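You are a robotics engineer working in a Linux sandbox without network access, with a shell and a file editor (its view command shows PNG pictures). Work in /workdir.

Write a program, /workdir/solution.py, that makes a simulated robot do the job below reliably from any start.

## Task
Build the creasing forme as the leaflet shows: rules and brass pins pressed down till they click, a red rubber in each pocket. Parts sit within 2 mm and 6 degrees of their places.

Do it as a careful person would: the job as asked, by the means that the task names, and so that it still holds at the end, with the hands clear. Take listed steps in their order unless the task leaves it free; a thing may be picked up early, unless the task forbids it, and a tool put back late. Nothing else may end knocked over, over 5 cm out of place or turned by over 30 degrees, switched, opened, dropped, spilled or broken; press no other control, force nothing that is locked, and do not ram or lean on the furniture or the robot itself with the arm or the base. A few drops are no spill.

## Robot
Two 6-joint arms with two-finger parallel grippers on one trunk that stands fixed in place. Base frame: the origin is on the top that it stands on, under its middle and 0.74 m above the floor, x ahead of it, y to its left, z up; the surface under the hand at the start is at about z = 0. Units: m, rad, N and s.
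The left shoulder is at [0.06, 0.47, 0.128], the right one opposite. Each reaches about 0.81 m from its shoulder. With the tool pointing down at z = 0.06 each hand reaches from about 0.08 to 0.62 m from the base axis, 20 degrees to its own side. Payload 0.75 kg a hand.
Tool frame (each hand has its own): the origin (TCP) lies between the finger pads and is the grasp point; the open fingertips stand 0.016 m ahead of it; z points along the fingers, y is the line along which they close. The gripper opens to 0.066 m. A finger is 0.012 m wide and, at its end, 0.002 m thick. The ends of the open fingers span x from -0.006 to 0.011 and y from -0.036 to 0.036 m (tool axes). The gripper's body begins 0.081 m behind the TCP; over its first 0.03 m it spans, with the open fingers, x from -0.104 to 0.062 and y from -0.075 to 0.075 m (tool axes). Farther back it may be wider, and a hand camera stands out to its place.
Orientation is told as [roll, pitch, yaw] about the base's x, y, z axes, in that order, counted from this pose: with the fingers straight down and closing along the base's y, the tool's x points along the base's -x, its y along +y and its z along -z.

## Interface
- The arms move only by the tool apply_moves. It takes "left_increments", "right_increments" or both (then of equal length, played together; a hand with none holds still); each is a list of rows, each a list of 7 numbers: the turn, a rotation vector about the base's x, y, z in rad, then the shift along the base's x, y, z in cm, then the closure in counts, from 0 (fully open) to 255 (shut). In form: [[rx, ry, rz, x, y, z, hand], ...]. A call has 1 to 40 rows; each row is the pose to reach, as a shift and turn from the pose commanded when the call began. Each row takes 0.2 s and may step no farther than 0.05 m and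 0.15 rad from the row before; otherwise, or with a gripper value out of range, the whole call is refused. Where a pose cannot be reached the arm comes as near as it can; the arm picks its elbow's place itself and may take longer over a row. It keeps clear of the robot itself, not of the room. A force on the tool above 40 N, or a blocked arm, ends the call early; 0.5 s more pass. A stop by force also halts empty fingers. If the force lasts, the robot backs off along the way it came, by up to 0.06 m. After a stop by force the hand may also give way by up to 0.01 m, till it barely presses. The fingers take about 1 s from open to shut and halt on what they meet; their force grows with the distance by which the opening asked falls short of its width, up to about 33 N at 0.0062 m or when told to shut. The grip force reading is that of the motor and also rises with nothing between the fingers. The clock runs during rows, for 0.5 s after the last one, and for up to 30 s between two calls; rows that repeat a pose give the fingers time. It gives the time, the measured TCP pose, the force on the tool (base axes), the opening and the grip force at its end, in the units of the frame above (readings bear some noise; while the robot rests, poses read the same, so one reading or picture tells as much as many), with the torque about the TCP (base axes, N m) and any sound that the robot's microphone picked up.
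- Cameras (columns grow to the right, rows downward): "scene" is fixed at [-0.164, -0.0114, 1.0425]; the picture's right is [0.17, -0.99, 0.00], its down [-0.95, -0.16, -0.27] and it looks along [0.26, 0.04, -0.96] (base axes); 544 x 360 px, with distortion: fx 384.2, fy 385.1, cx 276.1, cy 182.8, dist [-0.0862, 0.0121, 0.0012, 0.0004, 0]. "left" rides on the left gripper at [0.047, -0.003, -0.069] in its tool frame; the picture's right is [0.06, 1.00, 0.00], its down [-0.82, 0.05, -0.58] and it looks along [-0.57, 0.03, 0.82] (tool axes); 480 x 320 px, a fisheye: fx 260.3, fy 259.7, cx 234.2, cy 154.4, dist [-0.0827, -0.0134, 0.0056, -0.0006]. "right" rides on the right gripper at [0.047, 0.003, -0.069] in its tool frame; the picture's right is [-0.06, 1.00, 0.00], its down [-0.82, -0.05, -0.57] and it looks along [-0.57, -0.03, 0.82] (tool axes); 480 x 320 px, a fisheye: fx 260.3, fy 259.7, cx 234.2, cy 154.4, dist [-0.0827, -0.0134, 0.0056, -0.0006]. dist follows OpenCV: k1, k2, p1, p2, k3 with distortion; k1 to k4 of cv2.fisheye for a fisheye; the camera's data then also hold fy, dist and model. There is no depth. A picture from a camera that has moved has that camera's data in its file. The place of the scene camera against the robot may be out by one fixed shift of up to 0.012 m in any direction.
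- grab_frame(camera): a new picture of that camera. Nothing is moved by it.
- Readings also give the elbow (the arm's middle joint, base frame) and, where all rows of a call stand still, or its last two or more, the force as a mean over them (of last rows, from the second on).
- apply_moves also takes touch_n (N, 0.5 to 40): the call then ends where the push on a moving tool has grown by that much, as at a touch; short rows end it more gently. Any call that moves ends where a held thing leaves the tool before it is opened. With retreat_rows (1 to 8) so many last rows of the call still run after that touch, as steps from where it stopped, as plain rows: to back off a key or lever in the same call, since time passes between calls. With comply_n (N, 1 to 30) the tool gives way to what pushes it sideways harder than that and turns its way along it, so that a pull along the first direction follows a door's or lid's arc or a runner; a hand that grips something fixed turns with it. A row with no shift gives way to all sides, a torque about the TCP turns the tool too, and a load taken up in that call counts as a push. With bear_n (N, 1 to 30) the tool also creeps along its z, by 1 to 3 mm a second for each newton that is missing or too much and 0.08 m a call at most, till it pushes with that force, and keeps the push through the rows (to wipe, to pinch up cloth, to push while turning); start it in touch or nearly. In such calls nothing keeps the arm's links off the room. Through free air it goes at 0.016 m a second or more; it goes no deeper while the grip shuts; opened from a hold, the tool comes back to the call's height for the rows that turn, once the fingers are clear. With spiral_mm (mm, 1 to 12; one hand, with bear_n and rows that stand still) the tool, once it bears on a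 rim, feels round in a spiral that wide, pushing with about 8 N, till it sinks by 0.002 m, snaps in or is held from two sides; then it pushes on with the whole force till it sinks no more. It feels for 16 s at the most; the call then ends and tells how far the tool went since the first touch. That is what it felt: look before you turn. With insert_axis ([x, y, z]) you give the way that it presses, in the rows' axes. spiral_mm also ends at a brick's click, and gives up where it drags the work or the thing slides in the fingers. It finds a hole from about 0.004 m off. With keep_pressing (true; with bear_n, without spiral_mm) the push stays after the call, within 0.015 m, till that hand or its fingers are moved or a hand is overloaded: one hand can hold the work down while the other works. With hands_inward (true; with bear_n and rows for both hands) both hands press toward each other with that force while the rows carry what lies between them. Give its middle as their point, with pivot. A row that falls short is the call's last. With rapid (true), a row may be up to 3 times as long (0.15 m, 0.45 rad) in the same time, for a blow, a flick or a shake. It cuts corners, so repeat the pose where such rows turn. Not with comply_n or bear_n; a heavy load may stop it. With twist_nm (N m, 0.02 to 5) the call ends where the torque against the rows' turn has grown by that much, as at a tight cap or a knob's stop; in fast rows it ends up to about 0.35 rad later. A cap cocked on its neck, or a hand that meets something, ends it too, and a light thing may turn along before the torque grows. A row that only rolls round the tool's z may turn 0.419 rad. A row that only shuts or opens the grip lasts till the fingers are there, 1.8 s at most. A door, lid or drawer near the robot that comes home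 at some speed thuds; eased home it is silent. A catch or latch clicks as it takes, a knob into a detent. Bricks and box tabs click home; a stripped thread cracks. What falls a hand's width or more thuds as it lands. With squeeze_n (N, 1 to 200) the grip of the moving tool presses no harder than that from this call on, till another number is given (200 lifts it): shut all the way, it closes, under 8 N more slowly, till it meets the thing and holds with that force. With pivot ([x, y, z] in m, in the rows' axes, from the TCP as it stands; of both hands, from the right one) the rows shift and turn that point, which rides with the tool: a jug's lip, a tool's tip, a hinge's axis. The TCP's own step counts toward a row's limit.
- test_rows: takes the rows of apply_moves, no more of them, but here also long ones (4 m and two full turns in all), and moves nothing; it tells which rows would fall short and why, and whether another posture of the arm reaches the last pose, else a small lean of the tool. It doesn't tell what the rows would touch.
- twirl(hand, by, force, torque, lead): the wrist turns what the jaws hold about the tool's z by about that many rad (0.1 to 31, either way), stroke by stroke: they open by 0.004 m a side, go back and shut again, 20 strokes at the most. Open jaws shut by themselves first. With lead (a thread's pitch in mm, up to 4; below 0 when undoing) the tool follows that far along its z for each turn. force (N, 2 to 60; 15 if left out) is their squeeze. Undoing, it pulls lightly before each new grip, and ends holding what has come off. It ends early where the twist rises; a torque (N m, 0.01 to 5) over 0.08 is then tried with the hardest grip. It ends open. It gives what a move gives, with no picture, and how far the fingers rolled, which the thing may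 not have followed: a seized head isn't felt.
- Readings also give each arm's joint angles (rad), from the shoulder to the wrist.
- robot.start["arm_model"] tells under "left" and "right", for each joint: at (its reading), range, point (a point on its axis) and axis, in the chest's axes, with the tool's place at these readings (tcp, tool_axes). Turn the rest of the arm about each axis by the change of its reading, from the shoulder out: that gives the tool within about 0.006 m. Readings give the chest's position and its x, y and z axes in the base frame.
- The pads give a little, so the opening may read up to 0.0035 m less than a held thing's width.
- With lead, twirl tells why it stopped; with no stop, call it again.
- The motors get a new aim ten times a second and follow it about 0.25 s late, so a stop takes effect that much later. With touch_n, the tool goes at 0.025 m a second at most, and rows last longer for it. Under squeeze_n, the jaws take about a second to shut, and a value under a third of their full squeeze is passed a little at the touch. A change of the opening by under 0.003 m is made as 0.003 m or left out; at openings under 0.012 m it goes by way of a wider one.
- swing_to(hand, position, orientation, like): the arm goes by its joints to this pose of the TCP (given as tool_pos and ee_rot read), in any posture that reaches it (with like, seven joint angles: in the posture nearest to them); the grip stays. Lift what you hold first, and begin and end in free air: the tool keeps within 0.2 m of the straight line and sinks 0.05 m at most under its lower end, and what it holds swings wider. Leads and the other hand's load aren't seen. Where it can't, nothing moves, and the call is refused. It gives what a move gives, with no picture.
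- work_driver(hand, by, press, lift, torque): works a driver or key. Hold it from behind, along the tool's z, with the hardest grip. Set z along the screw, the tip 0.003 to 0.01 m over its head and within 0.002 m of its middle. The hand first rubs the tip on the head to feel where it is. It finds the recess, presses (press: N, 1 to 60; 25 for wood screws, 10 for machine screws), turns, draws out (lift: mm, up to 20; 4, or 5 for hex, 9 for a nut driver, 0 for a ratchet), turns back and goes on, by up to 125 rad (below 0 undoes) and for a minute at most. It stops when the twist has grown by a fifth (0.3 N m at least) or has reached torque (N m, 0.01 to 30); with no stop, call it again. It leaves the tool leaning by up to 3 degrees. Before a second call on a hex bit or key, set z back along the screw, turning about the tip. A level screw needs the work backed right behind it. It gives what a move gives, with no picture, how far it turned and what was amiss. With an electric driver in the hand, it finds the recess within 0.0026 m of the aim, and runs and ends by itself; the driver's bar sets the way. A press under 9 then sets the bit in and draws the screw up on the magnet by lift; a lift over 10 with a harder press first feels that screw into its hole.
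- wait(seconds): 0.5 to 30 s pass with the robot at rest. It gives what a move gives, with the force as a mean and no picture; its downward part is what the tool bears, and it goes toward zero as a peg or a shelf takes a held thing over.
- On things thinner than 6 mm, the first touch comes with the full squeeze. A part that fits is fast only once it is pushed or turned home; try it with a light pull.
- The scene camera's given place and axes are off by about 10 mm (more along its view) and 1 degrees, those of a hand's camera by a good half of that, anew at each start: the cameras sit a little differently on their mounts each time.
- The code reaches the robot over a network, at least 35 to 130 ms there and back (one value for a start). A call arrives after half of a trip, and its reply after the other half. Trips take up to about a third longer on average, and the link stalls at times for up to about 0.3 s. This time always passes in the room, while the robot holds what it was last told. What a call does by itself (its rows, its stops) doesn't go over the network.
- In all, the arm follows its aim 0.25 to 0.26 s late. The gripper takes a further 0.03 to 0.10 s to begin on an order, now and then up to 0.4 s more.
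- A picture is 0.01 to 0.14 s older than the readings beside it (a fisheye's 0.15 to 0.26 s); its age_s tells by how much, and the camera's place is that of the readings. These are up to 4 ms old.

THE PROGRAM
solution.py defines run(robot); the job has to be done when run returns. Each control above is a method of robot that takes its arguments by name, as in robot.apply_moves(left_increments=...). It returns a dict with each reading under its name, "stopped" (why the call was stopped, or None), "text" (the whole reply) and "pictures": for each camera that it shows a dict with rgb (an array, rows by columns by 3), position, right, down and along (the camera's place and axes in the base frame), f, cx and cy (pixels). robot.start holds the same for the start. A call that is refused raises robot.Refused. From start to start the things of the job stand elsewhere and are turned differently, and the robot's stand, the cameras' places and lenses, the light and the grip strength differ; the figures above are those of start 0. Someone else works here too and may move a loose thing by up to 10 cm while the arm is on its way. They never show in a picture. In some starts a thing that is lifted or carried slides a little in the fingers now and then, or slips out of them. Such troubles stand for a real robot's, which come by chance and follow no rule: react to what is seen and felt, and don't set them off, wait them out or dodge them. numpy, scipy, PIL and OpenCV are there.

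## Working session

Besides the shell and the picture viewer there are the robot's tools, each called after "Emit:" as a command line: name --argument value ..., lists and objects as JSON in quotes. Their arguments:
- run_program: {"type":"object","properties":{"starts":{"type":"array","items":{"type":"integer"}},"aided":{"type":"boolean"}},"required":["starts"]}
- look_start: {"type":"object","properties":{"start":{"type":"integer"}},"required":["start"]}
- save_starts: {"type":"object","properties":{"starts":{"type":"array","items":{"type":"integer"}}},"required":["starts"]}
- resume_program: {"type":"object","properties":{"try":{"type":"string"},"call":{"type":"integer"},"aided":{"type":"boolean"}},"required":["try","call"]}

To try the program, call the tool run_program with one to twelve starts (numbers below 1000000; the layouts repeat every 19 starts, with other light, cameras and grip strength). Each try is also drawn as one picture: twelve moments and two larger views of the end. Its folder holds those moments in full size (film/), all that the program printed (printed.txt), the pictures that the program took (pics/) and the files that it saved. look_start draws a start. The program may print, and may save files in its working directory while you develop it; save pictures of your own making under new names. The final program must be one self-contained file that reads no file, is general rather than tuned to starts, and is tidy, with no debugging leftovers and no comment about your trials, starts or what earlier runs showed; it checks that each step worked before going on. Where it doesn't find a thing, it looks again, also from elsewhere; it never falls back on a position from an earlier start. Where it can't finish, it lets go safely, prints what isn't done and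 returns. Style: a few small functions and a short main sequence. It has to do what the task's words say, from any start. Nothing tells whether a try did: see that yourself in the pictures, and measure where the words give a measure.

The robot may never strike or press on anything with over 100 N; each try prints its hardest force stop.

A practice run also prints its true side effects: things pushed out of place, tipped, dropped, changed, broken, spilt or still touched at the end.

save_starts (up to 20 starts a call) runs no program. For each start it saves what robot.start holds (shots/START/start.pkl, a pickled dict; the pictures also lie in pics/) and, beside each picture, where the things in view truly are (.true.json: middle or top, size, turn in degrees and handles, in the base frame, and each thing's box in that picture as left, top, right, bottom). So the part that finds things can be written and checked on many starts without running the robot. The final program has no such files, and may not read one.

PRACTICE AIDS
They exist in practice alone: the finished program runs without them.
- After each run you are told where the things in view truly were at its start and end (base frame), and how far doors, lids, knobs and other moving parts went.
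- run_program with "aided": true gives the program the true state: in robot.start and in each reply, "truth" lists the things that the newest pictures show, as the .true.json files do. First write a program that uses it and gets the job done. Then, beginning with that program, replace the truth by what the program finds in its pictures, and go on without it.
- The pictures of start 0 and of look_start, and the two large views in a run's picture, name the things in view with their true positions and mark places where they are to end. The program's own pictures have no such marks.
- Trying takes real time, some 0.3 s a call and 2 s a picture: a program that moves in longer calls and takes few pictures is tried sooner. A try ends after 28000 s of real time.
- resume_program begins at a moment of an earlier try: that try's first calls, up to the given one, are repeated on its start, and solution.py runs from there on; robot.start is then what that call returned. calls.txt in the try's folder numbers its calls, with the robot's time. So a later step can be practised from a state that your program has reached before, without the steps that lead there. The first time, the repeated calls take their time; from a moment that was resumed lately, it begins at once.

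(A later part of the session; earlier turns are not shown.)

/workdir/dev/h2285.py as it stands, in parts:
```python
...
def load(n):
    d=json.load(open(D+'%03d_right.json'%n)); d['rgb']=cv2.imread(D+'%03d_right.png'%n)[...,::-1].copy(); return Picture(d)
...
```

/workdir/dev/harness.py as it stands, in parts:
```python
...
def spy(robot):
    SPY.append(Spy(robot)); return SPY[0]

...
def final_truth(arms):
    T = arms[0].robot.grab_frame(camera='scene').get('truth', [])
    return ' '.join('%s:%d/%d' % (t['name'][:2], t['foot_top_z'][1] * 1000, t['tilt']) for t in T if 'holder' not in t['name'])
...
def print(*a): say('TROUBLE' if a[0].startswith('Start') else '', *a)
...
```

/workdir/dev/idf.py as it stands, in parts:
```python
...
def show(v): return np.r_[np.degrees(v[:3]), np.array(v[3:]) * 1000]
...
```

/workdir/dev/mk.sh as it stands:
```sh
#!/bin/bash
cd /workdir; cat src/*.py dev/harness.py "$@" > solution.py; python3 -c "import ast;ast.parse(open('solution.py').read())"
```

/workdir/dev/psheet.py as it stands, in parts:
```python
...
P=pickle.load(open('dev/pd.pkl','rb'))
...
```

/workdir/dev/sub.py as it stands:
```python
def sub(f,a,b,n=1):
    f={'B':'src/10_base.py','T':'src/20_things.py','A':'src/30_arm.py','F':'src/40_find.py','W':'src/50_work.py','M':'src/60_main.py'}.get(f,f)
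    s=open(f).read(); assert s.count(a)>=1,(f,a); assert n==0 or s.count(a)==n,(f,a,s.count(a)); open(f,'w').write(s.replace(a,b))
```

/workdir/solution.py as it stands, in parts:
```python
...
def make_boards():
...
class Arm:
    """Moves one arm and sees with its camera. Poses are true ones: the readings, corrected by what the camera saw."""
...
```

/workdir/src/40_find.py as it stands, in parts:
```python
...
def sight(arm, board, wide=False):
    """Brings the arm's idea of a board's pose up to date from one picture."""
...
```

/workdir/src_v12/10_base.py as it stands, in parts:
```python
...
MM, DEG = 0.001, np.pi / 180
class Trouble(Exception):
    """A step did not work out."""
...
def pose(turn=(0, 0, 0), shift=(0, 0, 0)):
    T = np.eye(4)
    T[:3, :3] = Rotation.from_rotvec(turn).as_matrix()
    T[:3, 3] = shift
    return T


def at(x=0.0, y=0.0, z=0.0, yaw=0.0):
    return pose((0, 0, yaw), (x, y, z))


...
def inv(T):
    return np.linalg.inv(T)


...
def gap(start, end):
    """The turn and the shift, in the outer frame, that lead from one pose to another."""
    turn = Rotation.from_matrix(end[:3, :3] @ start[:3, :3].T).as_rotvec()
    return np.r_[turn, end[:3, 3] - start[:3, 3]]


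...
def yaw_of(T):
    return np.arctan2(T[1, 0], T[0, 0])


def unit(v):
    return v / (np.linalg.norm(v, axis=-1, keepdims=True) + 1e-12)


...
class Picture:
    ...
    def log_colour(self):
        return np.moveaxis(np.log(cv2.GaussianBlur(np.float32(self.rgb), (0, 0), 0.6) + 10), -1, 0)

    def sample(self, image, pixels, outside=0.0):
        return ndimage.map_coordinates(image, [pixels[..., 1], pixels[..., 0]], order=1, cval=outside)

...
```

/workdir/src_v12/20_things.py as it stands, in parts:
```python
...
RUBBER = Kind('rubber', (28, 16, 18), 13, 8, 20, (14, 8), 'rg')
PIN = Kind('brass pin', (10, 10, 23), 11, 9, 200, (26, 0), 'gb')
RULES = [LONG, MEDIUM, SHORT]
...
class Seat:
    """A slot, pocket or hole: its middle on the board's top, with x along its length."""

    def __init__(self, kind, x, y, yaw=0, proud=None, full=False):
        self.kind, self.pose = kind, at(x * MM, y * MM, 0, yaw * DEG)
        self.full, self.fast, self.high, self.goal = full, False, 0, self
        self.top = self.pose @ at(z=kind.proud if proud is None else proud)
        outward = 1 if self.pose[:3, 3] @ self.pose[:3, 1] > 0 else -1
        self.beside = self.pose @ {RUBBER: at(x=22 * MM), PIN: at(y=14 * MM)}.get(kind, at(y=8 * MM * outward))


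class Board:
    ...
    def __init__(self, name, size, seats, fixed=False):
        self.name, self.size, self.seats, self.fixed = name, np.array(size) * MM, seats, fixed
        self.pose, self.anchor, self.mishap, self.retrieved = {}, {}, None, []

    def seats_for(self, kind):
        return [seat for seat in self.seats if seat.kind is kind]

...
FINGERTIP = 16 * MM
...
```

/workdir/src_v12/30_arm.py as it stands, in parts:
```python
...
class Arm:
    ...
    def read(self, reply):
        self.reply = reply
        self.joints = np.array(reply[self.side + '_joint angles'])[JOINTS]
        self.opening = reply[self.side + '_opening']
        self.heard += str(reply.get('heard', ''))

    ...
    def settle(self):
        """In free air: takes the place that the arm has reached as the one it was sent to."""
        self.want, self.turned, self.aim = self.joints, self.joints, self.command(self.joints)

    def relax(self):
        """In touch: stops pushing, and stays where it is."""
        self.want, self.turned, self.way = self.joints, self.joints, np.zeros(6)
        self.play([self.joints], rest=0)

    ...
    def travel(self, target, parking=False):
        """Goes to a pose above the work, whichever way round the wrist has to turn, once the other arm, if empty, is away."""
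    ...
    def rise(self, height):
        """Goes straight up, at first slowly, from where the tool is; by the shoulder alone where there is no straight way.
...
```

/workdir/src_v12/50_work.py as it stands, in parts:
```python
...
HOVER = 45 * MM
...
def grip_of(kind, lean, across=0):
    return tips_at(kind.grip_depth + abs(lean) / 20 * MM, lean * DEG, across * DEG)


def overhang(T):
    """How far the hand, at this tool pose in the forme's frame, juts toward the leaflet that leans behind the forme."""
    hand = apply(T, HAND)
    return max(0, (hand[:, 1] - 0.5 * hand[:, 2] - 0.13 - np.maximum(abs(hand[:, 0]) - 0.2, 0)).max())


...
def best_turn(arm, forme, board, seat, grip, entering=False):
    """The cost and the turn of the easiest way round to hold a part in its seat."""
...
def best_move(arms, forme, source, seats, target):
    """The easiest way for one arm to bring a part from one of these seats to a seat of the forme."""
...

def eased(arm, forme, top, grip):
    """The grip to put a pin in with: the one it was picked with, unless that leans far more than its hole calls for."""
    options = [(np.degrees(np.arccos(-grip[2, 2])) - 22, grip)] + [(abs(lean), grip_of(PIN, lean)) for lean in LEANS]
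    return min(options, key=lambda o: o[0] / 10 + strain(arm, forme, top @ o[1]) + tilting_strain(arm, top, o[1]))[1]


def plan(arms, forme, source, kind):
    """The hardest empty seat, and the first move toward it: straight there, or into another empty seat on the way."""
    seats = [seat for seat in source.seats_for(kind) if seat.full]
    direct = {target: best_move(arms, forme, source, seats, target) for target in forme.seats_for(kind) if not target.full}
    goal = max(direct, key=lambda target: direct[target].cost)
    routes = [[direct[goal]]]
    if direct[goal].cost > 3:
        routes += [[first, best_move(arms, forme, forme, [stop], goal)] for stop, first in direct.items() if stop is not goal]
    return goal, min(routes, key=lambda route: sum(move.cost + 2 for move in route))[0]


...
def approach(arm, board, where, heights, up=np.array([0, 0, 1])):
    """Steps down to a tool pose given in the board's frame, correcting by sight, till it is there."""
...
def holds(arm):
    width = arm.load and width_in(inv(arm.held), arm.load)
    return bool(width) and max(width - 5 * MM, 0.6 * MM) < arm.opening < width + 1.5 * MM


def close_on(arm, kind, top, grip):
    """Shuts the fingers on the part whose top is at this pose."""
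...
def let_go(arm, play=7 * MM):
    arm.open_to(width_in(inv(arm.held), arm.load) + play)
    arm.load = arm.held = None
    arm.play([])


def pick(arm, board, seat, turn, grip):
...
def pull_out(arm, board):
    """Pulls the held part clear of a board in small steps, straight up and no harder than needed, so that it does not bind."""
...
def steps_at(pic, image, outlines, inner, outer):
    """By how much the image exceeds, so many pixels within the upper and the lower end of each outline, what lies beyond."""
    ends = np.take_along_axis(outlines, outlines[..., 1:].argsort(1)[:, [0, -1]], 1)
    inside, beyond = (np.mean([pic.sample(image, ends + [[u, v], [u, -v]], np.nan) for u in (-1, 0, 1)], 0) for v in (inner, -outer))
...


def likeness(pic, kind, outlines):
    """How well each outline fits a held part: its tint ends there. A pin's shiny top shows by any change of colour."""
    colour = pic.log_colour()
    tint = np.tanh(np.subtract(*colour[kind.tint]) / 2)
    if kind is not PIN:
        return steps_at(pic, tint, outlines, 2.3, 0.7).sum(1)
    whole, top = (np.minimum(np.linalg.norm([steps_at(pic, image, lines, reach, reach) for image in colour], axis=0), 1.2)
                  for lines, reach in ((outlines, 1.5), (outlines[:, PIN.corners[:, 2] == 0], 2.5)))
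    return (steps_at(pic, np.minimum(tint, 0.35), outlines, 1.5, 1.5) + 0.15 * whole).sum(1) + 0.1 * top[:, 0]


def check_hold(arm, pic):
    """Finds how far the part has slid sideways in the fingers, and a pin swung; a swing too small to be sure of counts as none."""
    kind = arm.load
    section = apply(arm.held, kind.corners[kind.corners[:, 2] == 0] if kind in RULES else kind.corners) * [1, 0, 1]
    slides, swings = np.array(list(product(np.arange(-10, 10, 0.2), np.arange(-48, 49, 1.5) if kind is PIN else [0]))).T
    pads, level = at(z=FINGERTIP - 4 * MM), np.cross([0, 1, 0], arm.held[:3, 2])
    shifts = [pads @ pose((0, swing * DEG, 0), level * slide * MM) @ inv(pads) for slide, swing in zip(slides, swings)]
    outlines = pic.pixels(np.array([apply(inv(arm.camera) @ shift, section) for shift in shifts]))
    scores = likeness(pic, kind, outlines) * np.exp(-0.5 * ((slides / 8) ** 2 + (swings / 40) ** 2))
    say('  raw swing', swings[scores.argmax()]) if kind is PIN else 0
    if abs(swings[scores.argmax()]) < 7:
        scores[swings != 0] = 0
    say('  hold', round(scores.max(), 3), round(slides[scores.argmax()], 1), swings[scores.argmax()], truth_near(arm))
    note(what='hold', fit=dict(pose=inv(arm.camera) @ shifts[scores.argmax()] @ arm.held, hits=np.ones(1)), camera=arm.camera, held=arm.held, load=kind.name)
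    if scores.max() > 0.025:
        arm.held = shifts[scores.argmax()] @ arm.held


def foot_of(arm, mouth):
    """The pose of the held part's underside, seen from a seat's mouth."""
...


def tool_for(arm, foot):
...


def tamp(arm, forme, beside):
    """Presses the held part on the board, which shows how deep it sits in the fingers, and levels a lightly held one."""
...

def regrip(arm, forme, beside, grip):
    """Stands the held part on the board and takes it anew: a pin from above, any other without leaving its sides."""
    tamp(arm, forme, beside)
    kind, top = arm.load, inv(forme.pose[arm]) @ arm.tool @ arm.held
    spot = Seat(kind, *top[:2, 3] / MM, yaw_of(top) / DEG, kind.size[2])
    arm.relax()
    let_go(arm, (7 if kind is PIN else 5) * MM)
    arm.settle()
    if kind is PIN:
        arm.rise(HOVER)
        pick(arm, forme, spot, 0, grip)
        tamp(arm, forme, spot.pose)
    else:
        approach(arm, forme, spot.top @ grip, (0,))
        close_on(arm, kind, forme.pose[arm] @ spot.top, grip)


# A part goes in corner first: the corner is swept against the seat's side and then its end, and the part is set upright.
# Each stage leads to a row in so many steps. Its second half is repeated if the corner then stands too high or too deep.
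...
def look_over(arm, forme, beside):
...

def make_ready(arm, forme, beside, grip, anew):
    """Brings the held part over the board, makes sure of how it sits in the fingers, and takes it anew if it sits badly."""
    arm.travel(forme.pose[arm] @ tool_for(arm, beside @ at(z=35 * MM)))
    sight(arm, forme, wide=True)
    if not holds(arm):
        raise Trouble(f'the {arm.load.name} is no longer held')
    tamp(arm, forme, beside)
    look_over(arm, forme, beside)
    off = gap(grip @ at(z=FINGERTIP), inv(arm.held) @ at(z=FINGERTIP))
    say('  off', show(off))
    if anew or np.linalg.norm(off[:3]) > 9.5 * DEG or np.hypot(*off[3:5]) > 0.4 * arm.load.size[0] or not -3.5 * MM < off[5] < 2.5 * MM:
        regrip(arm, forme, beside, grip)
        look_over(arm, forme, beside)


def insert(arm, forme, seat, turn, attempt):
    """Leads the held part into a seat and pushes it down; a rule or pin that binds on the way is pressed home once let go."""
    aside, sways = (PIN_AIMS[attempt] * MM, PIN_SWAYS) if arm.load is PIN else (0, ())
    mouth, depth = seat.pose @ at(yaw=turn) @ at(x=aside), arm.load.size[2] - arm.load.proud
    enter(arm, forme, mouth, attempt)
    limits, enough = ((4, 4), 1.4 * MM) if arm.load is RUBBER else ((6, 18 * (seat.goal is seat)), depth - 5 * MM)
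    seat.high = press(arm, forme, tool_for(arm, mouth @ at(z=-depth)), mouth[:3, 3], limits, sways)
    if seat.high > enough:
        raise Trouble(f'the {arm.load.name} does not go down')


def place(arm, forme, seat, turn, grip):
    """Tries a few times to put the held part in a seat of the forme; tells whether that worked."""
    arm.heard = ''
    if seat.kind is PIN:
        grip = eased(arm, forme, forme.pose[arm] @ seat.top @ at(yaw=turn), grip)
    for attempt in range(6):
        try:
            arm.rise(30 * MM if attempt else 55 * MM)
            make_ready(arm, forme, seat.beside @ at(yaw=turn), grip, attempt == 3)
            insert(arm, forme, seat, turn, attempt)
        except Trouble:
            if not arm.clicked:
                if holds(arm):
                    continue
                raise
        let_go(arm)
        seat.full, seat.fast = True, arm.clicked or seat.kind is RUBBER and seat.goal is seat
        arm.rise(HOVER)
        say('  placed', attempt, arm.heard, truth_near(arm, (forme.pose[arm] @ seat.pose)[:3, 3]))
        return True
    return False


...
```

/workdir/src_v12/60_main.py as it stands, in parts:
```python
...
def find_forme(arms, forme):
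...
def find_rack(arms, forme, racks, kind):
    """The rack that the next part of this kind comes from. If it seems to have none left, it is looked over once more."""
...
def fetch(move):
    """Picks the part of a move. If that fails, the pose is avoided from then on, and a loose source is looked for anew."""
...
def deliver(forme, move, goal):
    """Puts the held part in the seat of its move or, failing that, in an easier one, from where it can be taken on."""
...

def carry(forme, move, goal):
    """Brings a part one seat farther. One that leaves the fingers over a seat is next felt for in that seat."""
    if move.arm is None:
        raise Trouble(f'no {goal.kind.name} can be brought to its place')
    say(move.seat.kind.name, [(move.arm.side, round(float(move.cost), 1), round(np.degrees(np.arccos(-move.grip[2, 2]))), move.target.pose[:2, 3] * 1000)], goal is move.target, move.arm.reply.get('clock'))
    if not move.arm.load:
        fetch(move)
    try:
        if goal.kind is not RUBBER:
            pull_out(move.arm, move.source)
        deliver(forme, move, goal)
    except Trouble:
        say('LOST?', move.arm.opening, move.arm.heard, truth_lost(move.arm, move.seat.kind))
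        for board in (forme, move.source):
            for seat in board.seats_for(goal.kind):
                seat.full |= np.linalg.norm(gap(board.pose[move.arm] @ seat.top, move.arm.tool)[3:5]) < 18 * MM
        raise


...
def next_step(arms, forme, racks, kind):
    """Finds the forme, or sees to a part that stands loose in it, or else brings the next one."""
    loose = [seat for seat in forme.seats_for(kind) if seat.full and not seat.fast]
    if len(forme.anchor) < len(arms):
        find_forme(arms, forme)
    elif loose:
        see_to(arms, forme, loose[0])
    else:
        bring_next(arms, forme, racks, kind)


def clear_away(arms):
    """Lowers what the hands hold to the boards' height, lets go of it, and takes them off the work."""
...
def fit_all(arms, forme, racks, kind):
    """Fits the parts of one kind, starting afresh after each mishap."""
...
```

```bash
cd /workdir && PYTHONPATH=dev python3 - <<'E'
from sub import sub
s=open('src/50_work.py').read()
def between(a,b): return s[s.index(a):s.index(b)]
sub('W', between('def likeness(','def check_hold('), '''def pin_likeness(pic, outlines):
    """How well each outline fits a held pin: the brass ends at its foot, and its top is an even disc with a sharp rim."""
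    colour, rim = pic.log_colour(), outlines[:, PIN.corners[:, 2] == 0]
    spokes = rim - rim.mean(1, keepdims=True)
    normals = unit(spokes / np.maximum(abs(spokes).max(1, keepdims=True), 1) ** 2)
    across = normals * np.minimum(1.2, 0.6 * (spokes * normals).sum(-1, keepdims=True))
    places = rim + across, rim - across, np.hstack([rim - 0.7 * spokes, rim - 0.3 * spokes])
    outer, inner, disc = (np.array([pic.sample(image, pixels) for image in colour]) for pixels in places)
    sharpness = np.log(np.linalg.norm(outer - inner, axis=0) + 0.05).mean(1)
    mottle = np.log(np.linalg.norm(disc - disc.mean(2, keepdims=True), axis=0).mean(1) + 0.03)
    foot = steps_at(pic, np.minimum(np.tanh(np.subtract(*colour[PIN.tint]) / 2), 0.35), outlines, 1.5, 1.5)[:, 0]
    return np.exp(6 * foot + 2.5 * sharpness - 0.5 * mottle + 3)


def likeness(pic, kind, outlines):
    """How well each outline fits a held part: its tint ends there."""
    if kind is PIN:
        return pin_likeness(pic, outlines)
    return steps_at(pic, np.tanh(np.subtract(*pic.log_colour()[kind.tint]) / 2), outlines, 2.3, 0.7).sum(1)


''')
sub('W', "if kind in RULES else kind.corners) * [1, 0, 1]", "if kind in RULES else kind.corners) * [1, kind is PIN, 1]")
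sub('W', between('def eased(','def plan('), '''def entry_strain(forme, move, goal):
    return abs(lean_of(move.grip)) / (10 * DEG) + best_turn(move.arm, forme, forme, goal, move.grip, True)[0]


def changes_grip(forme, move, goal):
    """Whether a pin is better taken anew on its way: if its move ends short of its hole, or another grip suits that far better."""
    spot = Seat(PIN, *move.target.beside[:2, 3] / MM, proud=PIN.size[2])
    onward = best_move([move.arm, move.arm.other], forme, forme, [spot], goal)
    return onward.arm and (move.target is not goal or entry_strain(forme, move, goal) > entry_strain(forme, onward, goal) + 2.2)


''')
sub('W', 'def overhang(T):', '''def lean_of(grip):
    return np.arctan2(grip[0, 2], -grip[2, 2])


def overhang(T):''')
sub('W', between('def regrip(','# A part goes in corner'), '''def tipped(arm, foot):
    """A pose for the held part's foot; tipped, no more than a pin recovers from, if the hand would lean down onto other parts."""
    lean = lean_of(inv(arm.held))
    return foot @ pose((0, np.clip(lean - np.clip(lean, -37 * DEG, 42 * DEG), -12 * DEG, 12 * DEG) * (arm.load is PIN), 0))


def stand(arm, forme, seat, turn):
    """Stands the held part beside a seat and lets go of it, and leaves a pin; gives the place where it stands."""
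    tamp(arm, forme, tipped(arm, seat.beside @ at(yaw=turn)))
    foot = foot_of(arm, forme.pose[arm])
    spot = Seat(arm.load, *foot[:2, 3] / MM, yaw_of(foot) / DEG, arm.load.size[2], True)
    arm.relax()
    let_go(arm, (7 if spot.kind is PIN else 5) * MM)
    arm.settle()
    if spot.kind is PIN:
        spot.goal = seat.goal
        forme.spots.append(spot)
        arm.rise(HOVER)
    return spot


def regrip(arm, forme, spot, grip):
    """Takes a part anew that was just stood on the board: a pin from above, any other without leaving its sides."""
    if spot.kind is PIN:
        pick(arm, forme, spot, 0, grip)
        tamp(arm, forme, spot.pose)
    else:
        approach(arm, forme, spot.top @ grip, (0,))
        close_on(arm, spot.kind, forme.pose[arm] @ spot.top, grip)


''')
sub('W', between('def make_ready(','def insert('), '''def bring_over(arm, forme, seat, turn):
    """Brings the held part to the place beside a seat, and makes sure of how it sits in the fingers."""
    beside = tipped(arm, seat.beside @ at(yaw=turn))
    arm.travel(forme.pose[arm] @ tool_for(arm, beside @ at(z=35 * MM)))
    sight(arm, forme, wide=True)
    if not holds(arm):
        raise Trouble(f'the {arm.load.name} is no longer held')
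    tamp(arm, forme, beside)
    look_over(arm, forme, beside)


def make_ready(arm, forme, seat, turn, grip, anew):
    """Brings the held part over a seat, and takes it anew if it sits badly in the fingers."""
    bring_over(arm, forme, seat, turn)
    off = gap(grip @ at(z=FINGERTIP), inv(arm.held) @ at(z=FINGERTIP))
    say('  off', show(off))
    if anew or np.linalg.norm(off[:3]) > 9.5 * DEG or np.hypot(*off[3:5]) > 0.4 * arm.load.size[0] or not -3.5 * MM < off[5] < 2.5 * MM:
        regrip(arm, forme, stand(arm, forme, seat, turn), grip)
        look_over(arm, forme, seat.beside @ at(yaw=turn))


''')
sub('W', '''    if seat.kind is PIN:
        grip = eased(arm, forme, forme.pose[arm] @ seat.top @ at(yaw=turn), grip)
''', '')
sub('W', "make_ready(arm, forme, seat.beside @ at(yaw=turn), grip, attempt == 3)", "make_ready(arm, forme, seat, turn, grip, attempt == 3)")
sub('T', "self.pose, self.anchor, self.mishap, self.retrieved = {}, {}, None, []", "self.pose, self.anchor, self.spots, self.mishap, self.retrieved = {}, {}, [], None, []")
sub('T', '''"""A slot, pocket or hole: its middle on the board's top, with x along its length."""''', '''"""A slot, pocket or hole, or a spot where a part stands: its middle on the board's top, with x along its length."""''')
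sub('M', '''def carry(forme, move, goal):
    """Brings a part one seat farther. One that leaves the fingers over a seat is next felt for in that seat."""''', '''def set_down(forme, move, goal):
    """Stands the held pin beside the seat of its move, from where it is taken on."""
    move.target.goal = goal
    for _ in range(3):
        with suppress(Trouble):
            move.arm.rise(55 * MM)
            bring_over(move.arm, forme, move.target, move.target_turn)
            return stand(move.arm, forme, move.target, move.target_turn)
        if not holds(move.arm):
            break
    raise Trouble('a pin was not set down')


def carry(forme, move, goal):
    """Brings a part one seat or spot farther. One that leaves the fingers over a seat is next felt for in that seat."""''')
sub('M', '''    if not move.arm.load:
        fetch(move)
    try:
        if goal.kind is not RUBBER:
            pull_out(move.arm, move.source)
        deliver(forme, move, goal)
''', '''    finish = set_down if goal.kind is PIN and move.seat not in forme.spots and changes_grip(forme, move, goal) else deliver
    if not move.arm.load:
        fetch(move)
    try:
        if goal.kind is not RUBBER:
            pull_out(move.arm, move.source)
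        finish(forme, move, goal)
''')
sub('M', "        for board in (forme, move.source):\n", "        for board in (forme, move.source) if move.arm.load else ():\n")
sub('M', "loose = [seat for seat in forme.seats_for(kind) if seat.full and not seat.fast]", "loose = [seat for seat in forme.spots + forme.seats_for(kind) if seat.full and not seat.fast]")
E
cat > /tmp/t.py <<'E'
import sys; sys.path.insert(0,'dev')
exec(open('dev/pe.py').read().rsplit("if __name__",1)[0])
def truth_near(a): return ''
class A: pass
a=A(); a.load=PIN
for l in (-50,-35,0,20,45,52,65):
    a.held=inv(grip_of(PIN,l)); print(l,'lean_of %.0f'%np.degrees(lean_of(grip_of(PIN,l))),'hand leans %.0f'%np.degrees(lean_of(tool_for(a,tipped(a,at())))),end='; ')
got=[]
def say(*x):
    if x[0]=='  hold': got.append(x[1:4])
Q=[p for p in P if p['fresh']][::6]+P[-10:]; t=time.time()
for p in Q:
    a.held,a.camera=p['held'],p['camera']; check_hold(a,Picture(p['pic']))
g=np.array(got); print('\n',len(Q),(time.time()-t)/len(Q),'s; nonzero',g[:-10][g[:-10,2]!=0,2],'2285',g[-10:,2],'score',np.percentile(g[:,0],[0,5,50]))
E
python3 /tmp/t.py
```

```text
-50 lean_of -50 hand leans -38; -35 lean_of -35 hand leans -35; 0 lean_of 0 hand leans 0; 20 lean_of 20 hand leans 20; 45 lean_of 45 hand leans 42; 52 lean_of 52 hand leans 42; 65 lean_of 65 hand leans 53; 
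 108 0.32392033382698343 s; nonzero [-7.5  7.5] 2285 [ 9.   9.  10.5 19.5 24.  21.  21.  24.  21.  21. ] score [ 25.   35.4 131.2]
```

```bash
cd /workdir && PYTHONPATH=dev python3 - <<'E'
from sub import sub
sub('W', " - 0.5 * mottle + 3)", " - 0.5 * mottle)")
s=open('src/60_main.py').read()
sub('M', s[s.index('def set_down('):s.index('def carry(')], '''def set_down(forme, move, goal):
    """Stands the held pin beside the seat of its move, from where it is taken on; failing that, puts it in."""
    move.target.goal = goal
    for _ in range(2):
        with suppress(Trouble):
            move.arm.rise(55 * MM)
            bring_over(move.arm, forme, move.target, move.target_turn)
            stand(move.arm, forme, move.target, move.target_turn)
        if not move.arm.load:
            return
    deliver(forme, move, goal)


''')
sub('W', "        forme.spots.append(spot)\n", "        forme.spots.append(spot)\n        say('  stood', show(gap(at(), foot)), truth_near(arm))\n")
E
cat > dev/pinst.py <<'E'

TEST = dict(stand=True)
_changes_grip, _deliver = changes_grip, deliver
def changes_grip(forme, move, goal): return TEST['stand'] is not None and TEST['stand'] or TEST['stand'] is None and _changes_grip(forme, move, goal)
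def deliver(forme, move, goal): return (set_down if TEST['stand'] else _deliver)(forme, move, goal)

def run(robot):
    robot = spy(robot)
    arms = [Arm(robot, side) for side in ('left', 'right')]
    arms[0].other, arms[1].other = arms[::-1]
    forme, racks = make_boards()
    find_forme(arms, forme)
    seats, here, lost, last = forme.seats_for(PIN), None, 0, None
    for n in range(22):
        try:
            if here is None:
                rack = find_rack(arms, forme, racks, PIN)
                move = plan(arms, forme, rack, PIN)[1]
            else:
                moves = [best_move([a], forme, forme, [here], t) for t in seats for a in arms]
                good = sorted((m for m in moves if m.cost < 8), key=lambda m: (m.arm is last, -m.cost))[:3]
                move = good[n // 2 % len(good)]
            here, last = None, move.arm
            carry(forme, move, move.target)
        except Trouble as trouble:
            print(f'Starting afresh: {trouble}.')
            clear_away(arms)
            for s in seats: s.full = False
        here = next((s for s in forme.spots if s.full), None)
        if here is None:
            say('PIN LOST'); break
    TEST['stand'] = None
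    globals()['deliver'] = _deliver
    say('END', fit_all(arms, forme, racks, PIN), final_truth(arms))
    clear_away(arms)
E
dev/mk.sh dev/pinst.py && python3 dev/names.py solution.py
```

```text
undefined {'STATE'}
unused {'_', '__getattr__', '_tm', 'lost', 'truth_all'}
```

Emit:
run_program --starts '[2285,2304,2286,2296,2283]' --aided true

```text
start 2285: the program ran to its end; ended at 550 s after 374 calls; force stops 1, the hardest at 40 N; side effects: none; picture: runs/053_start2285/film.png
truly, at the start (base frame, m): ejection rubber middle [0.562, 0.158, 0.009], turned 129.0 degrees; ejection rubber middle [0.562, 0.217, 0.009], turned 102.0 degrees; ejection rubber middle [0.598, 0.274, 0.009], turned 126.0 degrees; ejection rubber middle [0.541, 0.373, 0.009], turned 103.0 degrees; long creasing rule middle [0.36, -0.373, 0.022], turned 72.0 degrees; long creasing rule middle [0.371, -0.338, 0.022], turned 72.0 degrees; long creasing rule middle [0.382, -0.304, 0.022], turned 72.0 degrees; long creasing rule middle [0.393, -0.27, 0.022], turned 72.0 degrees; medium creasing rule middle [0.455, 0.27, 0.022], turned 89.0 degrees; medium creasing rule middle [0.419, 0.27, 0.022], turned 89.0 degrees; medium creasing rule middle [0.383, 0.271, 0.022], turned 89.0 degrees; medium creasing rule middle [0.347, 0.272, 0.022], turned 89.0 degrees; short creasing rule middle [0.457, 0.344, 0.022], turned 89.0 degrees; short creasing rule middle [0.421, 0.344, 0.022], turned 89.0 degrees; short creasing rule middle [0.385, 0.345, 0.022], turned 89.0 degrees; short creasing rule middle [0.349, 0.346, 0.022], turned 89.0 degrees
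truly, at the end (base frame, m): ejection rubber middle [0.562, 0.158, 0.009], turned 129.0 degrees; ejection rubber middle [0.562, 0.217, 0.009], turned 102.0 degrees; ejection rubber middle [0.598, 0.274, 0.009], turned 126.0 degrees; ejection rubber middle [0.541, 0.373, 0.009], turned 103.0 degrees; long creasing rule middle [0.367, -0.37, 0.022], turned 73.0 degrees; long creasing rule middle [0.377, -0.335, 0.022], turned 74.0 degrees; long creasing rule middle [0.388, -0.301, 0.022], turned 74.0 degrees; long creasing rule middle [0.398, -0.266, 0.022], turned 74.0 degrees; medium creasing rule middle [0.455, 0.27, 0.022], turned 89.0 degrees; medium creasing rule middle [0.419, 0.27, 0.022], turned 89.0 degrees; medium creasing rule middle [0.383, 0.271, 0.022], turned 89.0 degrees; medium creasing rule middle [0.347, 0.272, 0.022], turned 89.0 degrees; short creasing rule middle [0.457, 0.344, 0.022], turned 89.0 degrees; short creasing rule middle [0.421, 0.344, 0.022], turned 89.0 degrees; short creasing rule middle [0.385, 0.345, 0.022], turned 89.0 degrees; short creasing rule middle [0.349, 0.346, 0.022], turned 89.0 degrees

start 2304: the program ran to its end; ended at 1082 s after 959 calls; force stops 0; side effects: none; picture: runs/053_start2304/film.png
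truly, at the start (base frame, m): ejection rubber middle [0.562, 0.158, 0.009], turned 129.0 degrees; ejection rubber middle [0.562, 0.217, 0.009], turned 102.0 degrees; ejection rubber middle [0.598, 0.274, 0.009], turned 126.0 degrees; ejection rubber middle [0.541, 0.373, 0.009], turned 103.0 degrees; long creasing rule middle [0.36, -0.373, 0.022], turned 72.0 degrees; long creasing rule middle [0.371, -0.338, 0.022], turned 72.0 degrees; long creasing rule middle [0.382, -0.304, 0.022], turned 72.0 degrees; long creasing rule middle [0.393, -0.27, 0.022], turned 72.0 degrees; medium creasing rule middle [0.455, 0.27, 0.022], turned 89.0 degrees; medium creasing rule middle [0.419, 0.27, 0.022], turned 89.0 degrees; medium creasing rule middle [0.383, 0.271, 0.022], turned 89.0 degrees; medium creasing rule middle [0.347, 0.272, 0.022], turned 89.0 degrees; short creasing rule middle [0.457, 0.344, 0.022], turned 89.0 degrees; short creasing rule middle [0.421, 0.344, 0.022], turned 89.0 degrees; short creasing rule middle [0.385, 0.345, 0.022], turned 89.0 degrees; short creasing rule middle [0.349, 0.346, 0.022], turned 89.0 degrees
truly, at the end (base frame, m): ejection rubber middle [0.562, 0.158, 0.009], turned 129.0 degrees; ejection rubber middle [0.562, 0.217, 0.009], turned 102.0 degrees; ejection rubber middle [0.598, 0.274, 0.009], turned 126.0 degrees; ejection rubber middle [0.541, 0.373, 0.009], turned 103.0 degrees; long creasing rule middle [0.361, -0.372, 0.022], turned 73.0 degrees; long creasing rule middle [0.372, -0.337, 0.022], turned 73.0 degrees; long creasing rule middle [0.382, -0.303, 0.022], turned 73.0 degrees; long creasing rule middle [0.393, -0.268, 0.022], turned 73.0 degrees; medium creasing rule middle [0.455, 0.27, 0.022],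 turned 89.0 degrees; medium creasing rule middle [0.419, 0.27, 0.022], turned 89.0 degrees; medium creasing rule middle [0.383, 0.271, 0.022], turned 89.0 degrees; medium creasing rule middle [0.347, 0.272, 0.022], turned 89.0 degrees; short creasing rule middle [0.457, 0.344, 0.022], turned 89.0 degrees; short creasing rule middle [0.421, 0.344, 0.022], turned 89.0 degrees; short creasing rule middle [0.385, 0.345, 0.022], turned 89.0 degrees; short creasing rule middle [0.349, 0.346, 0.022], turned 89.0 degrees

start 2286: the program ran to its end; ended at 1211 s after 990 calls; force stops 0; side effects: none; picture: runs/053_start2286/film.png
truly, at the start (base frame, m): ejection rubber middle [0.067, -0.202, 0.009], turned -47.0 degrees; ejection rubber middle [0.097, -0.158, 0.009], turned -113.0 degrees; ejection rubber middle [0.008, -0.242, 0.009], turned -37.0 degrees; ejection rubber middle [0.093, -0.26, 0.009], turned -103.0 degrees; long creasing rule middle [0.222, 0.39, 0.022], turned -76.0 degrees; long creasing rule middle [0.231, 0.355, 0.022], turned -76.0 degrees; long creasing rule middle [0.239, 0.32, 0.022], turned -76.0 degrees; long creasing rule middle [0.248, 0.285, 0.022], turned -76.0 degrees; medium creasing rule middle [0.211, -0.226, 0.022], turned -105.0 degrees; medium creasing rule middle [0.245, -0.235, 0.022], turned -105.0 degrees; medium creasing rule middle [0.28, -0.245, 0.022], turned -105.0 degrees; medium creasing rule middle [0.315, -0.254, 0.022], turned -105.0 degrees; short creasing rule middle [0.191, -0.298, 0.022], turned -105.0 degrees; short creasing rule middle [0.226, -0.307, 0.022], turned -105.0 degrees; short creasing rule middle [0.261, -0.316, 0.022], turned -105.0 degrees; short creasing rule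 middle [0.296, -0.326, 0.022], turned -105.0 degrees
truly, at the end (base frame, m): ejection rubber middle [0.067, -0.202, 0.009], turned -47.0 degrees; ejection rubber middle [0.097, -0.158, 0.009], turned -113.0 degrees; ejection rubber middle [0.008, -0.242, 0.009], turned -37.0 degrees; ejection rubber middle [0.093, -0.26, 0.009], turned -103.0 degrees; long creasing rule middle [0.222, 0.389, 0.022], turned -75.0 degrees; long creasing rule middle [0.231, 0.355, 0.022], turned -75.0 degrees; long creasing rule middle [0.24, 0.32, 0.022], turned -75.0 degrees; long creasing rule middle [0.249, 0.285, 0.022], turned -75.0 degrees; medium creasing rule middle [0.211, -0.226, 0.022], turned -105.0 degrees; medium creasing rule middle [0.245, -0.235, 0.022], turned -105.0 degrees; medium creasing rule middle [0.28, -0.245, 0.022], turned -105.0 degrees; medium creasing rule middle [0.315, -0.254, 0.022], turned -105.0 degrees; short creasing rule middle [0.191, -0.298, 0.022], turned -105.0 degrees; short creasing rule middle [0.226, -0.307, 0.022], turned -105.0 degrees; short creasing rule middle [0.261, -0.316, 0.022], turned -105.0 degrees; short creasing rule middle [0.296, -0.326, 0.022], turned -105.0 degrees

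start 2296: the program ran to its end; ended at 1114 s after 928 calls; force stops 0; side effects: none; picture: runs/053_start2296/film.png
truly, at the start (base frame, m): ejection rubber middle [0.025, -0.092, 0.009], turned -86.0 degrees; ejection rubber middle [0.144, -0.305, 0.009], turned -129.0 degrees; ejection rubber middle [0.016, -0.252, 0.009], turned -101.0 degrees; long creasing rule middle [0.261, 0.37, 0.022], turned -54.0 degrees; long creasing rule middle [0.282, 0.341, 0.022], turned -54.0 degrees; long creasing rule middle [0.304, 0.312, 0.022], turned -54.0 degrees; long creasing rule middle [0.325, 0.283, 0.022], turned -54.0 degrees; medium creasing rule middle [0.215, -0.224, 0.022], turned -89.0 degrees; medium creasing rule middle [0.251, -0.224, 0.022], turned -89.0 degrees; medium creasing rule middle [0.287, -0.223, 0.022], turned -89.0 degrees; medium creasing rule middle [0.323, -0.223, 0.022], turned -89.0 degrees; short creasing rule middle [0.216, -0.298, 0.022], turned -89.0 degrees; short creasing rule middle [0.252, -0.298, 0.022], turned -89.0 degrees; short creasing rule middle [0.288, -0.297, 0.022], turned -89.0 degrees; short creasing rule middle [0.324, -0.297, 0.022], turned -89.0 degrees; brass lay pin middle [0.204, 0.318, 0.022], turned -54.0 degrees
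truly, at the end (base frame, m): ejection rubber middle [0.025, -0.092, 0.009], turned -86.0 degrees; ejection rubber middle [0.144, -0.305, 0.009], turned -129.0 degrees; ejection rubber middle [0.069, -0.227, 0.009], turned -96.0 degrees; ejection rubber middle [0.016, -0.252, 0.009], turned -101.0 degrees; long creasing rule middle [0.262, 0.368, 0.022], turned -53.0 degrees; long creasing rule middle [0.284, 0.339, 0.022], turned -53.0 degrees; long creasing rule middle [0.305, 0.311, 0.022], turned -53.0 degrees; long creasing rule middle [0.327, 0.282, 0.022], turned -53.0 degrees; medium creasing rule middle [0.215, -0.224, 0.022], turned -89.0 degrees; medium creasing rule middle [0.251, -0.224, 0.022], turned -89.0 degrees; medium creasing rule middle [0.287, -0.223, 0.022], turned -89.0 degrees; medium creasing rule middle [0.323, -0.223, 0.022], turned -89.0 degrees; short creasing rule middle [0.216, -0.298, 0.022], turned -89.0 degrees; short creasing rule middle [0.252, -0.298, 0.022], turned -89.0 degrees; short creasing rule middle [0.288, -0.297, 0.022], turned -89.0 degrees; short creasing rule middle [0.324, -0.297, 0.022], turned -89.0 degrees

start 2283: the program ran to its end; ended at 1162 s after 956 calls; force stops 0; side effects: none; picture: runs/053_start2283/film.png
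truly, at the start (base frame, m): ejection rubber middle [0.346, 0.154, 0.009], turned 109.0 degrees; ejection rubber middle [0.243, 0.319, 0.009], turned 96.0 degrees; ejection rubber middle [0.293, 0.278, 0.009], turned 122.0 degrees; ejection rubber middle [0.185, 0.473, 0.009], turned 59.0 degrees; long creasing rule middle [0.105, -0.283, 0.022], turned 58.0 degrees; long creasing rule middle [0.125, -0.252, 0.022], turned 58.0 degrees; long creasing rule middle [0.144, -0.222, 0.022], turned 58.0 degrees; long creasing rule middle [0.163, -0.192, 0.022], turned 58.0 degrees; medium creasing rule middle [0.095, 0.236, 0.022], turned 85.0 degrees; medium creasing rule middle [0.059, 0.239, 0.022], turned 85.0 degrees; medium creasing rule middle [0.023, 0.243, 0.022], turned 85.0 degrees; medium creasing rule middle [-0.013, 0.246, 0.022], turned 85.0 degrees; short creasing rule middle [0.101, 0.31, 0.022], turned 85.0 degrees; short creasing rule middle [0.066, 0.313, 0.022], turned 85.0 degrees; short creasing rule middle [0.03, 0.316, 0.022], turned 85.0 degrees; short creasing rule middle [-0.006, 0.32, 0.022], turned 85.0 degrees
truly, at the end (base frame, m): ejection rubber middle [0.346, 0.154, 0.009], turned 109.0 degrees; ejection rubber middle [0.243, 0.319, 0.009], turned 96.0 degrees; ejection rubber middle [0.293, 0.278, 0.009], turned 122.0 degrees; ejection rubber middle [0.185, 0.473, 0.009], turned 59.0 degrees; long creasing rule middle [0.104, -0.281, 0.022], turned 58.0 degrees; long creasing rule middle [0.124, -0.251, 0.022], turned 58.0 degrees; long creasing rule middle [0.143, -0.22, 0.022], turned 58.0 degrees; long creasing rule middle [0.162, -0.19, 0.022], turned 58.0 degrees; medium creasing rule middle [0.095, 0.236, 0.022], turned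 85.0 degrees; medium creasing rule middle [0.059, 0.239, 0.022], turned 85.0 degrees; medium creasing rule middle [0.023, 0.243, 0.022], turned 85.0 degrees; medium creasing rule middle [-0.013, 0.246, 0.022], turned 85.0 degrees; short creasing rule middle [0.101, 0.31, 0.022], turned 85.0 degrees; short creasing rule middle [0.066, 0.313, 0.022], turned 85.0 degrees; short creasing rule middle [0.03, 0.316, 0.022], turned 85.0 degrees; short creasing rule middle [-0.006, 0.32, 0.022], turned 85.0 degrees
```

```bash
cd /workdir; for d in runs/053_start*; do echo "$d stood $(grep -c '^  stood' $d/out.txt) placed $(grep -c '^  placed' $d/out.txt) $(grep '^END' $d/out.txt | cut -c1-10)"; grep "TROUBLE\|LOST\|GAVE\|leant\|  failed" $d/out.txt | cut -c1-130 | uniq -c | head -8; done; n=$(grep -n "TROUBLE" runs/053_start2285/out.txt | head -1 | cut -d: -f1); sed -n "$((n-34)),$((n+1))p" runs/053_start2285/out.txt | cut -c1-140
```

```text
runs/053_start2283 stood 23 placed 3 END True e
runs/053_start2285 stood 2 placed 3 END True e
      1   failed the rack of long rules was not seen
      1 TROUBLE Starting afresh: the rack of long rules was not seen.
      1 PIN LOST
      1   failed the rack of long rules was not seen
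      1 TROUBLE Starting afresh: the rack of long rules was not seen.
      1   failed stopped in row 2 (right hand): the force on the tool passed its limit at 40 N (the readings are from after the stop); the
      1 TROUBLE Starting afresh: stopped in row 2 (right hand): the force on the tool passed its limit at 40 N (the readings are from afte
      1   failed the rack of long rules was not seen
runs/053_start2286 stood 24 placed 3 END True e
runs/053_start2296 stood 23 placed 3 END True e
runs/053_start2304 stood 23 placed 3 END True e
      1   failed that is the other racksed: invalid option -- '1'
Usage: sed [OPTION]... {script-only-if-no-other-script} [input-file]...

  -n, --quiet, --silent
                 suppress automatic printing of pattern space
      --debug
                 annotate program execution
  -e script, --expression=script
                 add the script to the commands to be executed
  -f script-file, --file=script-file
                 add the contents of script-file to the commands to be executed
  --follow-symlinks
                 follow symlinks when processing in place
  -i[SUFFIX], --in-place[=SUFFIX]
                 edit files in place (makes backup if SUFFIX supplied)
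  -l N, --line-length=N
                 specify the desired line-wrap length for the 'l' command
  --posix
                 disable all GNU extensions.
  -E, -r, --regexp-extended
                 use extended regular expressions in the script
                 (for portability use POSIX -E).
  -s, --separate
                 consider files as separate rather than as a single,
                 continuous long stream.
      --sandbox
                 operate in sandbox mode (disable e/r/w commands).
  -u, --unbuffered
                 load minimal amounts of data from the input files and flush
                 the output buffers more often
  -z, --null-data
                 separate lines by NUL characters
      --help     display this help and exit
      --version  output version information and exit

If no -e, --expression, -f, or --file option is given, then the first
non-option argument is taken as the sed script to interpret.  All
remaining arguments are names of input files; if no input files are
specified, then the standard input is read.

GNU sed home page: <https://www.gnu.org/software/sed/>.
General help using GNU software: <https://www.gnu.org/gethelp/>.
```

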